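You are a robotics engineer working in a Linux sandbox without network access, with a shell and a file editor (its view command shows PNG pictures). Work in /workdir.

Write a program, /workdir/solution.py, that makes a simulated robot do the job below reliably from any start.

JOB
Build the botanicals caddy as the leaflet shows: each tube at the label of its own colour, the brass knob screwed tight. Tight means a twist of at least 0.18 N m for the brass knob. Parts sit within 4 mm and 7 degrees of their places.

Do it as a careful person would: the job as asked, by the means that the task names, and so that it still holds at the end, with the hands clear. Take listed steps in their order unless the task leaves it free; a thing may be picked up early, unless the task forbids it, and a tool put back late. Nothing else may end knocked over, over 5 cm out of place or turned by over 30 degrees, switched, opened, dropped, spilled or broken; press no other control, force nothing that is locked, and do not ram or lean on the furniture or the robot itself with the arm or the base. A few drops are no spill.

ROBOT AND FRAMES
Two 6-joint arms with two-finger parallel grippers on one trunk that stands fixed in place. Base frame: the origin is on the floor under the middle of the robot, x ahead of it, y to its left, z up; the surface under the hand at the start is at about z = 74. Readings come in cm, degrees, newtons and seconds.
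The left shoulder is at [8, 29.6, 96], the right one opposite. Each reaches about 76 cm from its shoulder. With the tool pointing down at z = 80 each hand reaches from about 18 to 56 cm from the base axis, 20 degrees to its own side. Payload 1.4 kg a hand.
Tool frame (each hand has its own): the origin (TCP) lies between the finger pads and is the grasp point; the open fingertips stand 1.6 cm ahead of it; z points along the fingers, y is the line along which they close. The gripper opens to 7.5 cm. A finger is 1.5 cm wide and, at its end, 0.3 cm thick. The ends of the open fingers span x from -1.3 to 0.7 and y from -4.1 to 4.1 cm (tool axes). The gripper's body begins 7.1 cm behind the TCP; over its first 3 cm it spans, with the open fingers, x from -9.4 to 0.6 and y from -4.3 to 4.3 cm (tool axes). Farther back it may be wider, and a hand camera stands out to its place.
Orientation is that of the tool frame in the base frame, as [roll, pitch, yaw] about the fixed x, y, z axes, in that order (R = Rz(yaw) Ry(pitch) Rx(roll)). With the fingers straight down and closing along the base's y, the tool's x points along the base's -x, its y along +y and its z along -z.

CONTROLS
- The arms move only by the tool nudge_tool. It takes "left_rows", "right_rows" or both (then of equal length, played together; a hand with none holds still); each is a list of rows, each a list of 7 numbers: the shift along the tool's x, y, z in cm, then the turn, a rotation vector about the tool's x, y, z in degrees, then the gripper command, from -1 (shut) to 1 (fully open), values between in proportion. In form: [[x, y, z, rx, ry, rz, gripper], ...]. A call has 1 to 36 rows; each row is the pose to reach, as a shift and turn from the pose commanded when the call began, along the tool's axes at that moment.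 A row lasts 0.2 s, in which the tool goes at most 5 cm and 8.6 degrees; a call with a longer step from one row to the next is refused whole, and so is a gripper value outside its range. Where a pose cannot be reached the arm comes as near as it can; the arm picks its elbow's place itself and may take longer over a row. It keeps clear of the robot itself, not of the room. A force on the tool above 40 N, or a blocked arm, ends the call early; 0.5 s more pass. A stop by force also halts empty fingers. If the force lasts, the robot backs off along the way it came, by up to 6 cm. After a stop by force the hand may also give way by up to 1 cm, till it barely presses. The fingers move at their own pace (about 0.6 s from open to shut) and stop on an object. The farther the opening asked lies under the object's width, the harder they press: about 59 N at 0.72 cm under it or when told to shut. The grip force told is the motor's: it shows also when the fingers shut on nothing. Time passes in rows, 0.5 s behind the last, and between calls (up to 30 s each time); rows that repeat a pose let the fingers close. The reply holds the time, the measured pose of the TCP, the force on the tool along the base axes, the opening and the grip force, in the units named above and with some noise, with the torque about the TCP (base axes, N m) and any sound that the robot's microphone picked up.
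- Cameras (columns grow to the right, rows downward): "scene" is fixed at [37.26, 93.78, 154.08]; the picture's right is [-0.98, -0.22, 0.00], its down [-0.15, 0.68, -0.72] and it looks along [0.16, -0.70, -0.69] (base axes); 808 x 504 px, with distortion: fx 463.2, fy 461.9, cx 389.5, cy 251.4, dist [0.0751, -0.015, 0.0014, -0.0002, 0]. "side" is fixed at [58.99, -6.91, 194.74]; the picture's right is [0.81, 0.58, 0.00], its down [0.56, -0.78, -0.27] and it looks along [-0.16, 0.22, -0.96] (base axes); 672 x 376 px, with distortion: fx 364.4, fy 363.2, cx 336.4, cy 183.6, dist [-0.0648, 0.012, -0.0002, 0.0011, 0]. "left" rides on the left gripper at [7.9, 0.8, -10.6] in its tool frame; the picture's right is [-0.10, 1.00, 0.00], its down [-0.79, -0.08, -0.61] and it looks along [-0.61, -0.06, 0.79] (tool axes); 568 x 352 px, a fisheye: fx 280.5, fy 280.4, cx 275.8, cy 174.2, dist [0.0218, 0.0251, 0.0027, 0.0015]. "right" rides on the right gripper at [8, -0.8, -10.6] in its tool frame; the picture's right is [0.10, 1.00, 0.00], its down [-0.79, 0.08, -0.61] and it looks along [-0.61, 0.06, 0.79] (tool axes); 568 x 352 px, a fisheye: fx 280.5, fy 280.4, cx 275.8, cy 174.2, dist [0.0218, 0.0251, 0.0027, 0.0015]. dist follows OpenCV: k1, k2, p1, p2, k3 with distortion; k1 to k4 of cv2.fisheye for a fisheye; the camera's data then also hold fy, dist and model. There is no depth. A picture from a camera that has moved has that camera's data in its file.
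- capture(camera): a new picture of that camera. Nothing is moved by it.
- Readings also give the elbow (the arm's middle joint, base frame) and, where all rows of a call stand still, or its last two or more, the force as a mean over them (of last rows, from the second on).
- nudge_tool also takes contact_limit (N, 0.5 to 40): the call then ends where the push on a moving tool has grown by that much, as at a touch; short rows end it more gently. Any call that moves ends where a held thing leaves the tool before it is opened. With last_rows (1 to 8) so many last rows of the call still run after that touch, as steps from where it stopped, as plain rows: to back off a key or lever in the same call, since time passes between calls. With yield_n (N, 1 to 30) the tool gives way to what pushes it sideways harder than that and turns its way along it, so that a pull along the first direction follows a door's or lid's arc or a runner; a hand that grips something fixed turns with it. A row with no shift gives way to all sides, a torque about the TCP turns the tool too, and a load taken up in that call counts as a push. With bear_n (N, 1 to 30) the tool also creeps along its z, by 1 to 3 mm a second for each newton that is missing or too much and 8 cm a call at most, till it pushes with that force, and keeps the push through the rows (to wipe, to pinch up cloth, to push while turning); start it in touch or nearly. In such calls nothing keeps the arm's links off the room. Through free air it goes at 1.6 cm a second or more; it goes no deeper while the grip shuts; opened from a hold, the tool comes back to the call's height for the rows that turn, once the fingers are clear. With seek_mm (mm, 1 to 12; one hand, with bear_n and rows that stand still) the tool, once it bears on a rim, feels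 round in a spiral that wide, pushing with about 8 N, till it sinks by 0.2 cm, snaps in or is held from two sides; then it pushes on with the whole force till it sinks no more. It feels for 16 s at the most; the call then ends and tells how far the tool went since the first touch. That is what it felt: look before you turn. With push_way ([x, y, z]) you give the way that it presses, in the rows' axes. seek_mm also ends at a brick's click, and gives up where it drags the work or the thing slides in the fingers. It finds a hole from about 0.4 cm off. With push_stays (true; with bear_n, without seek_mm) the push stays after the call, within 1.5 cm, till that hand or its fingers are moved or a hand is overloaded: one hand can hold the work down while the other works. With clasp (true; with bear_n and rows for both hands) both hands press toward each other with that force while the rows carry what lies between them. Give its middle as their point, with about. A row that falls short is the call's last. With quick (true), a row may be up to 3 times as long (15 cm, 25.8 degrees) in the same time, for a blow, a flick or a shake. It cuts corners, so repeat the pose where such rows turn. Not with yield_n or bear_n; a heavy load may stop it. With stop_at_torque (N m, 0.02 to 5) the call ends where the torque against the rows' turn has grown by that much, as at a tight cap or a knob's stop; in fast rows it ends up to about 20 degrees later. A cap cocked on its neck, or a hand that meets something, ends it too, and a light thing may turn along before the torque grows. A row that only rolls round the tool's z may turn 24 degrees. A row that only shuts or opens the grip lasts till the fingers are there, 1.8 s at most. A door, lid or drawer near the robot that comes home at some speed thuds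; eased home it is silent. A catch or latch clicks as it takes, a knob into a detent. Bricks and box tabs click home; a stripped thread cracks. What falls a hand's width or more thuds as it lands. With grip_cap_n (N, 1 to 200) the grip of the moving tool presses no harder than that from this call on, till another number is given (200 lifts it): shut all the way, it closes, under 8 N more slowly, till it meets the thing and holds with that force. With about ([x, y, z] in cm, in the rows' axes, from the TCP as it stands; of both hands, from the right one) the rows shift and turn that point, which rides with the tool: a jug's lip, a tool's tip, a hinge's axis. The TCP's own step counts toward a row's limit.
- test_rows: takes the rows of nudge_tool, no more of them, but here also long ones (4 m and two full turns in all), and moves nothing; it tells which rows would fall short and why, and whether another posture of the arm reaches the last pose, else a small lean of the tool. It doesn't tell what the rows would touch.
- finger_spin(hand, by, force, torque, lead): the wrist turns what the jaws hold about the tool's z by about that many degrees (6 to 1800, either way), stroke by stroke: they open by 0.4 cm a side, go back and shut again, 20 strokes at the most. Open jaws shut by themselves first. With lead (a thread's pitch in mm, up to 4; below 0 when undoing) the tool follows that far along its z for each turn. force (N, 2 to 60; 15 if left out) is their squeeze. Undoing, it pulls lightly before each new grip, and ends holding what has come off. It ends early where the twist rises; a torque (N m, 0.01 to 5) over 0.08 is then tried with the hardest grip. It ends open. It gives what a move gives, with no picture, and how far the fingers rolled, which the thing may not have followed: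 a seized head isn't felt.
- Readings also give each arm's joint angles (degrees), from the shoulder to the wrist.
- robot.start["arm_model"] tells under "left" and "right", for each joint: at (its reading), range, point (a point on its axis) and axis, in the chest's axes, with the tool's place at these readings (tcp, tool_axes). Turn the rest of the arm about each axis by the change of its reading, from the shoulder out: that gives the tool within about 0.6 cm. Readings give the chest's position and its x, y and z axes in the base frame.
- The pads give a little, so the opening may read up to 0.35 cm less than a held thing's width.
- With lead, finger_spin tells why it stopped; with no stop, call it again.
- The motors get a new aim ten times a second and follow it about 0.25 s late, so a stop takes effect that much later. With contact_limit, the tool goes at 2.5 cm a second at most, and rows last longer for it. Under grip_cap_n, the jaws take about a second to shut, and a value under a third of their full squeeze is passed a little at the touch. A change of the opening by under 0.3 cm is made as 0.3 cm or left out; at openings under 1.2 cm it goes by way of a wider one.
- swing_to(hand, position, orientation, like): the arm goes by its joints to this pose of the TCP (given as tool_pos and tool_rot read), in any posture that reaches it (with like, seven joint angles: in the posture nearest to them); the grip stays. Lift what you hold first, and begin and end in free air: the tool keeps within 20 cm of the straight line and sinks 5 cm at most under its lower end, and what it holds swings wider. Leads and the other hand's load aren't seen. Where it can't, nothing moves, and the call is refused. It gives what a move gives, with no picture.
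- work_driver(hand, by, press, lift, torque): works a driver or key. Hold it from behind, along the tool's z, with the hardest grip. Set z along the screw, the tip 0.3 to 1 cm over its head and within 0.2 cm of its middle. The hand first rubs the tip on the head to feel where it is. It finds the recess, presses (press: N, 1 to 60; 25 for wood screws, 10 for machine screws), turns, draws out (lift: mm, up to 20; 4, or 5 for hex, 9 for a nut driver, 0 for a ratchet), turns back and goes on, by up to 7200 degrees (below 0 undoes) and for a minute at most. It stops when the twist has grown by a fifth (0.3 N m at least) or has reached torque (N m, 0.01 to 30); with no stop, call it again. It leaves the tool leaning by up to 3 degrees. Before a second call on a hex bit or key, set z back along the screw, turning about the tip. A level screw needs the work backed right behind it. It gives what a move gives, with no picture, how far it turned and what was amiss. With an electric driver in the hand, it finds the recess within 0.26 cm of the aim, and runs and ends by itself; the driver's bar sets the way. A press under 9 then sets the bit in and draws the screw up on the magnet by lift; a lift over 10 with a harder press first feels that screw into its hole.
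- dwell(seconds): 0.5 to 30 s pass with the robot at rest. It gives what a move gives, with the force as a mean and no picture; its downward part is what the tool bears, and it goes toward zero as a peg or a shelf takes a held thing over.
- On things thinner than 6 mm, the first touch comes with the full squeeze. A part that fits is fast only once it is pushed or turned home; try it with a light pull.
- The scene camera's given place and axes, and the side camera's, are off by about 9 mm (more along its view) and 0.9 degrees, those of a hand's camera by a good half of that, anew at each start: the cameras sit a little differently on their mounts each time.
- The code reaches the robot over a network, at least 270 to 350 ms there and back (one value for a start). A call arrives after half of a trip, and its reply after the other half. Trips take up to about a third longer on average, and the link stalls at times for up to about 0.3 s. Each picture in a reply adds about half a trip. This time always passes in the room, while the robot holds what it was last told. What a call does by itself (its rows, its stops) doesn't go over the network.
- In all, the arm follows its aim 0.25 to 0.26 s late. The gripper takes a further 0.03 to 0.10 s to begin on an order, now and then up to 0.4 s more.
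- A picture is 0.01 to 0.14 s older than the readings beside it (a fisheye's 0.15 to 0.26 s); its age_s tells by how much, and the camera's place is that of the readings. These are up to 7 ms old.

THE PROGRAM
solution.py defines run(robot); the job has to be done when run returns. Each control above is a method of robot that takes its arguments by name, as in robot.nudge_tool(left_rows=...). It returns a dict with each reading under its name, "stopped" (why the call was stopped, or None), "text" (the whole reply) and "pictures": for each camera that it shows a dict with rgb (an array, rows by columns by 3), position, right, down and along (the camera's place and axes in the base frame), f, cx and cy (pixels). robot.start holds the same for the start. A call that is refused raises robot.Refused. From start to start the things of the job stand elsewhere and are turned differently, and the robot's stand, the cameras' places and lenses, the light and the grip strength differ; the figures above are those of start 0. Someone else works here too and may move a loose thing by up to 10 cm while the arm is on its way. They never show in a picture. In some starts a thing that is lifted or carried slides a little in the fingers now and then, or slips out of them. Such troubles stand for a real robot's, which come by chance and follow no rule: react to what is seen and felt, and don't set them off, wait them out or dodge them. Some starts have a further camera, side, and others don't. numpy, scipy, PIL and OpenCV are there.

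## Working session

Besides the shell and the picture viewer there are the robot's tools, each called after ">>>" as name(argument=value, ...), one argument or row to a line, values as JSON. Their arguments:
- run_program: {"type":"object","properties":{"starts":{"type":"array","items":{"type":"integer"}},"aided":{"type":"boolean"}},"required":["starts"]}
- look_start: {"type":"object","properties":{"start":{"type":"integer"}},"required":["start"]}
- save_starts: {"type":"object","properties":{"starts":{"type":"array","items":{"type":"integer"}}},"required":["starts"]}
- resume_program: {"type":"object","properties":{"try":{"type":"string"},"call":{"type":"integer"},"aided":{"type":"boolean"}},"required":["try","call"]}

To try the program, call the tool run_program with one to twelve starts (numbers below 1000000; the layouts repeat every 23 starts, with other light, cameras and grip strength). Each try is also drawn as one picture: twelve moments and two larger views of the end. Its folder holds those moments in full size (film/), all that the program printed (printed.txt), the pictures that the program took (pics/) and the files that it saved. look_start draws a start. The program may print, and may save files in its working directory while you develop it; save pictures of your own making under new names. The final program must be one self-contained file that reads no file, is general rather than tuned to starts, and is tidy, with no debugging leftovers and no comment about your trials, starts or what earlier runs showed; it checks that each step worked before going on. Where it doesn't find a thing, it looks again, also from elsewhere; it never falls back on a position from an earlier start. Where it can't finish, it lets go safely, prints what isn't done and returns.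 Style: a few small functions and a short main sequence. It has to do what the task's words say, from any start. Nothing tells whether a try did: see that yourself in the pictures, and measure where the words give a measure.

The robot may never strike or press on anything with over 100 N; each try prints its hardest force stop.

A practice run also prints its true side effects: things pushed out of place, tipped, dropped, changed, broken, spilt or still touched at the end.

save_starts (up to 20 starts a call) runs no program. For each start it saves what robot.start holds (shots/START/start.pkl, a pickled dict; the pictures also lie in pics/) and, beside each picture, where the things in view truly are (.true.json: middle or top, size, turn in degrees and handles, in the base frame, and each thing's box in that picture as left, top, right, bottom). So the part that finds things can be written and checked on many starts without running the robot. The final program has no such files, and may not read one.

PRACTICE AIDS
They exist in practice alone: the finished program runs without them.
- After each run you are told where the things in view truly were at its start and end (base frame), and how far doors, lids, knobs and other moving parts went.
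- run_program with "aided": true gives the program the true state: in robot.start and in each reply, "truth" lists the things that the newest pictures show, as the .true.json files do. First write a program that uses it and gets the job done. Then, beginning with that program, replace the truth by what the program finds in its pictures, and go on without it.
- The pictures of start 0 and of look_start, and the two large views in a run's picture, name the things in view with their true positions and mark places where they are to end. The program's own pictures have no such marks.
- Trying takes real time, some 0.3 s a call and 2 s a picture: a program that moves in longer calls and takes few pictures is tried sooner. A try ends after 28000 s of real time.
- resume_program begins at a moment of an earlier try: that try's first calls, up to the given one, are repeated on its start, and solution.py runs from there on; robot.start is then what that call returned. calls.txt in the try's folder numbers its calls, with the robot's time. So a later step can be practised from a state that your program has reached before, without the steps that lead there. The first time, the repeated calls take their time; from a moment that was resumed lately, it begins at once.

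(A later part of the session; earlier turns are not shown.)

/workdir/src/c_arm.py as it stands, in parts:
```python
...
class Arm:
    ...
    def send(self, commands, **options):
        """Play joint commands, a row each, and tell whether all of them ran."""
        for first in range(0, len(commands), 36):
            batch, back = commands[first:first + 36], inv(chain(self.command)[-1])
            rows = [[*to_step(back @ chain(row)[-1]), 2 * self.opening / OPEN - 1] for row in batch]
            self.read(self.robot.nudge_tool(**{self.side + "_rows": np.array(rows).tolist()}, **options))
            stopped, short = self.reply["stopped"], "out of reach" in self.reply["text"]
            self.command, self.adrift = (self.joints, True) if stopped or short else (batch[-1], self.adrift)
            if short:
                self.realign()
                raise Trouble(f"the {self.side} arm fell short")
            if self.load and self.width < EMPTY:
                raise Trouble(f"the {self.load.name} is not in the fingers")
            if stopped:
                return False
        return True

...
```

View /workdir/tmp/a.png

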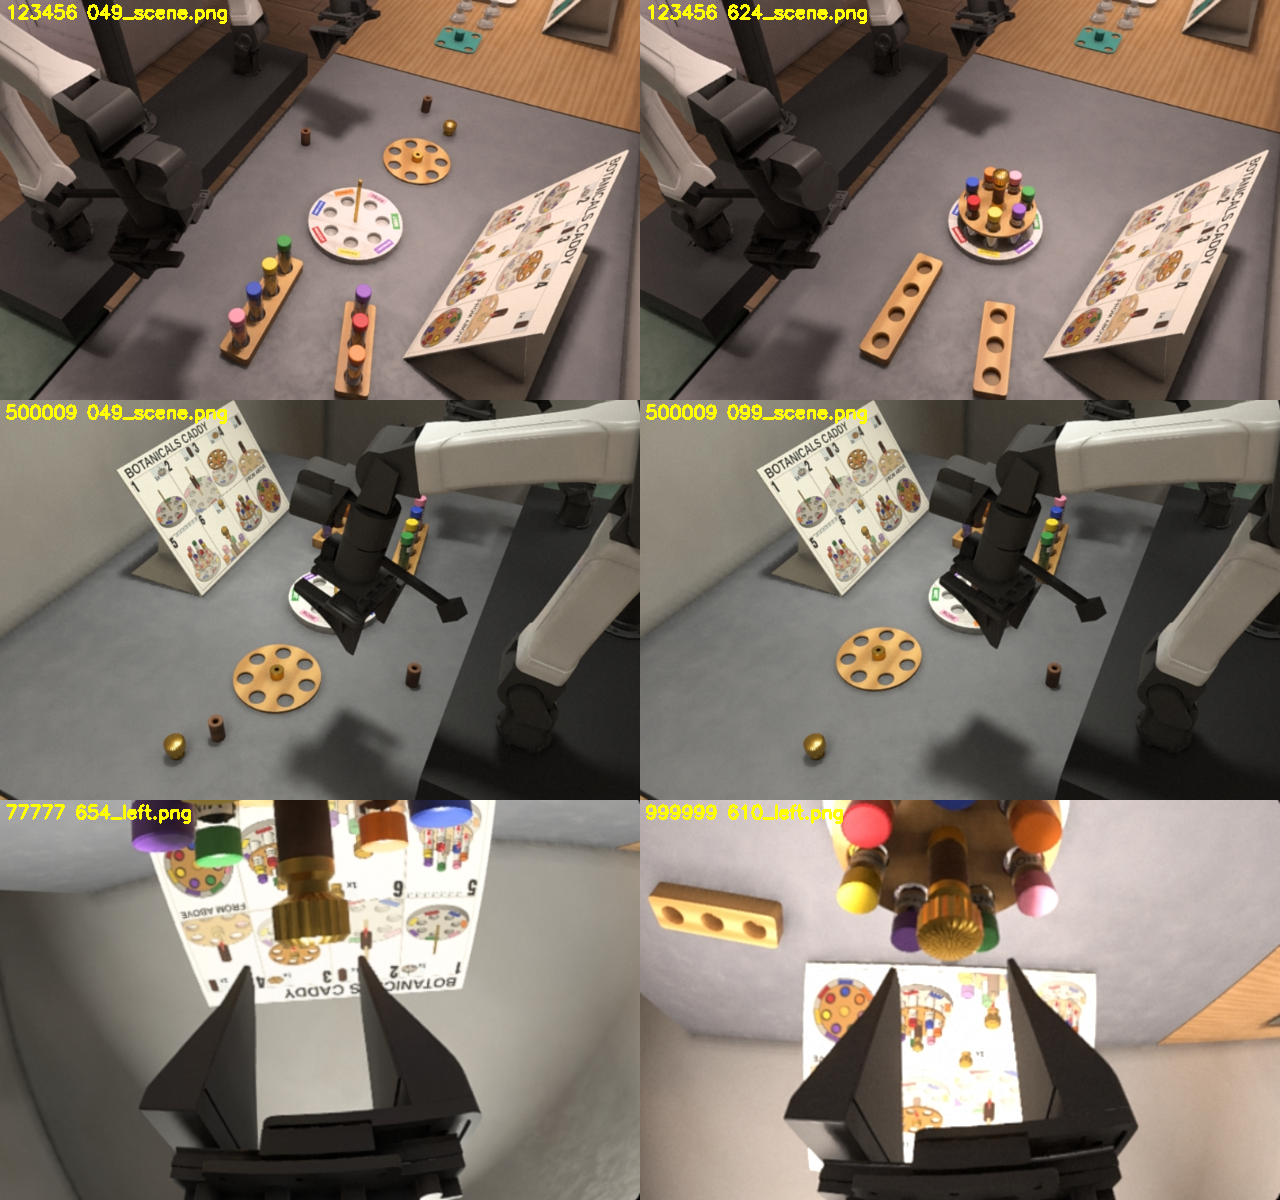

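```bash
cd /workdir && awk '$1>=556 && $1<=608' runs/036_start123456/calls.txt | sed 's/ s / /; s/nudge_tool/n/' | tr '\n' ';'; cat > solution.py <<'EOF'
def run(robot):
    print(robot.start["text"])
EOF
```

```text
556 1189.0 n;557 1190.3 n;558 1195.1 n;559 1196.4 n;560 1197.8 n;561 1199.6 n;562 1200.9 n;563 1202.8 n;564 1204.1 n;565 1205.8 n;566 1207.5 n;567 1208.5 swing_to;568 1213.8 n;569 1216.4 n;570 1217.8 dwell;571 1218.3 capture;572 1218.9 capture;573 1219.4 capture;574 1220.0 capture;575 1225.0 n;576 1230.4 n;577 1231.8 dwell;578 1232.1 capture;579 1234.5 n;580 1236.2 n;581 1237.9 n;582 1239.6 n;583 1240.7 swing_to;584 1245.6 n;585 1249.0 n;586 1250.4 dwell;587 1250.8 capture;588 1251.3 capture;589 1251.9 capture;590 1252.5 capture;591 1258.5 n;592 1263.1 n;593 1264.5 dwell;594 1264.9 capture;595 1267.2 n;596 1269.1 n;597 1270.8 n;598 1272.5 n;599 1274.6 n;600 1275.9 n;601 1277.6 n;602 1279.4 n;603 1281.1 n;604 1283.2 n;605 1284.6 dwell;606 1285.0 capture;607 1290.9 n;608 1293.6 n;
```

>>> resume_program(
  try="036_start123456",
  call=566,
)

```text
start 123456: the program ran to its end; ended at 1208 s after 0 calls; force stops 0; side effects: none; picture: runs/037_start123456/film.png
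truly, at the start (base frame, cm): marble caddy base middle [47.1, 4.0, 81.1], turned -89.0 degrees; walnut sleeve middle [25.6, 23.6, 76.1], turned -130.0 degrees; walnut sleeve middle [48.3, 50.0, 76.1], turned 83.0 degrees; bamboo guide plate middle [52.5, 29.7, 75.2], turned 108.0 degrees; blue-capped pea flower tube middle [39.9, -24.8, 79.8], turned -114.0 degrees; red-capped hibiscus tube middle [58.2, -22.3, 79.8], turned -89.0 degrees; yellow-capped chamomile tube middle [39.7, -19.2, 79.8], turned -96.0 degrees; purple-capped lavender tube middle [56.6, -16.9, 79.8], turned -71.0 degrees; green-capped mint tube middle [39.6, -13.6, 79.8], turned -78.0 degrees; pink-capped rose tube middle [40.0, -30.4, 79.8], turned -69.0 degrees; orange-capped calendula tube middle [59.8, -27.7, 79.8], turned -44.0 degrees; brass knob middle [56.4, 43.5, 75.8], turned 151.0 degrees; bamboo tube holder middle [39.8, -22.0, 75.3], turned -89.0 degrees
truly, at the end (base frame, cm): marble caddy base middle [47.1, 3.9, 81.1], turned -89.0 degrees; walnut sleeve middle [47.1, 4.0, 84.7], turned -95.0 degrees; walnut sleeve middle [47.1, 4.0, 78.1], turned 24.0 degrees; bamboo guide plate middle [47.2, 4.0, 81.4], turned 65.0 degrees; blue-capped pea flower tube middle [41.4, 4.0, 80.1], turned -87.0 degrees; red-capped hibiscus tube middle [43.7, -0.5, 80.1], turned -72.0 degrees; yellow-capped chamomile tube middle [48.5, -1.6, 80.1], turned -78.0 degrees; purple-capped lavender tube middle [52.4, 1.4, 80.1], turned -28.0 degrees; green-capped mint tube middle [52.3, 6.7, 80.1], turned -60.0 degrees; pink-capped rose tube middle [48.4, 9.6, 80.1], turned -8.0 degrees; orange-capped calendula tube middle [43.5, 8.3, 80.1], turned -17.0 degrees; brass knob middle [47.1, 3.9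, 88.6], turned 93.0 degrees; bamboo tube holder middle [39.7, -22.0, 75.3], turned -89.0 degrees; bamboo tube holder middle [58.0, -22.3, 75.3], turned -74.0 degrees; leaflet middle [79.0, -0.7, 87.3], turned -100.0 degrees
t: 1207.5
left_tool_pos: [47.09, 4.0, 89.96]
left_tool_rot: [-179.2, 24.5, -165.4]
left_force: [0.5, 0.7, -0.1]
left_mean force: [-0.28, 0.55, -0.03]
left_moment: [-0.01, 0.01, -0.02]
left_width: 4.96
left_finger_force: 0.0
left_joint angles: [34.7, 40.6, 0.0, 67.8, 54.4, 107.8, 46.5]
left_elbow: [21.8, 19.1, 116.01]
left hand out of reach, approached as far as the arm can: row 1 (row 1: the arm can't take that pose from this posture; short by 0.0 cm and 4.0 degrees)
right_tool_pos: [28.16, -32.51, 98.22]
right_tool_rot: [-177.8, 15.3, -163.6]
right_force: [0.1, 0.1, -0.3]
right_mean force: [-0.12, -0.23, -0.17]
right_moment: [0.0, 0.03, -0.01]
right_width: 7.47
right_finger_force: 0.1
right_joint angles: [-5.0, -15.8, 0.0, 116.9, 63.8, 86.5, -20.7]
right_elbow: [0.81, -29.51, 121.39]
left joints allow a turn about the tool's z of: [170.0, -70.0]
chest position: [-0.01, -0.02, 96.02]
chest axes: [[1.0, 0.0, 0.0], [0.0, 1.0, 0.0], [0.0, 0.0, 1.0]]
```

```bash
cd /workdir && cp bak/final_d73dd8.py solution.py && md5sum solution.py runs/036_start123456/solution.py
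```

```text
d73dd8e239d074748f03902520c786e0  solution.py
d73dd8e239d074748f03902520c786e0  runs/036_start123456/solution.py
```

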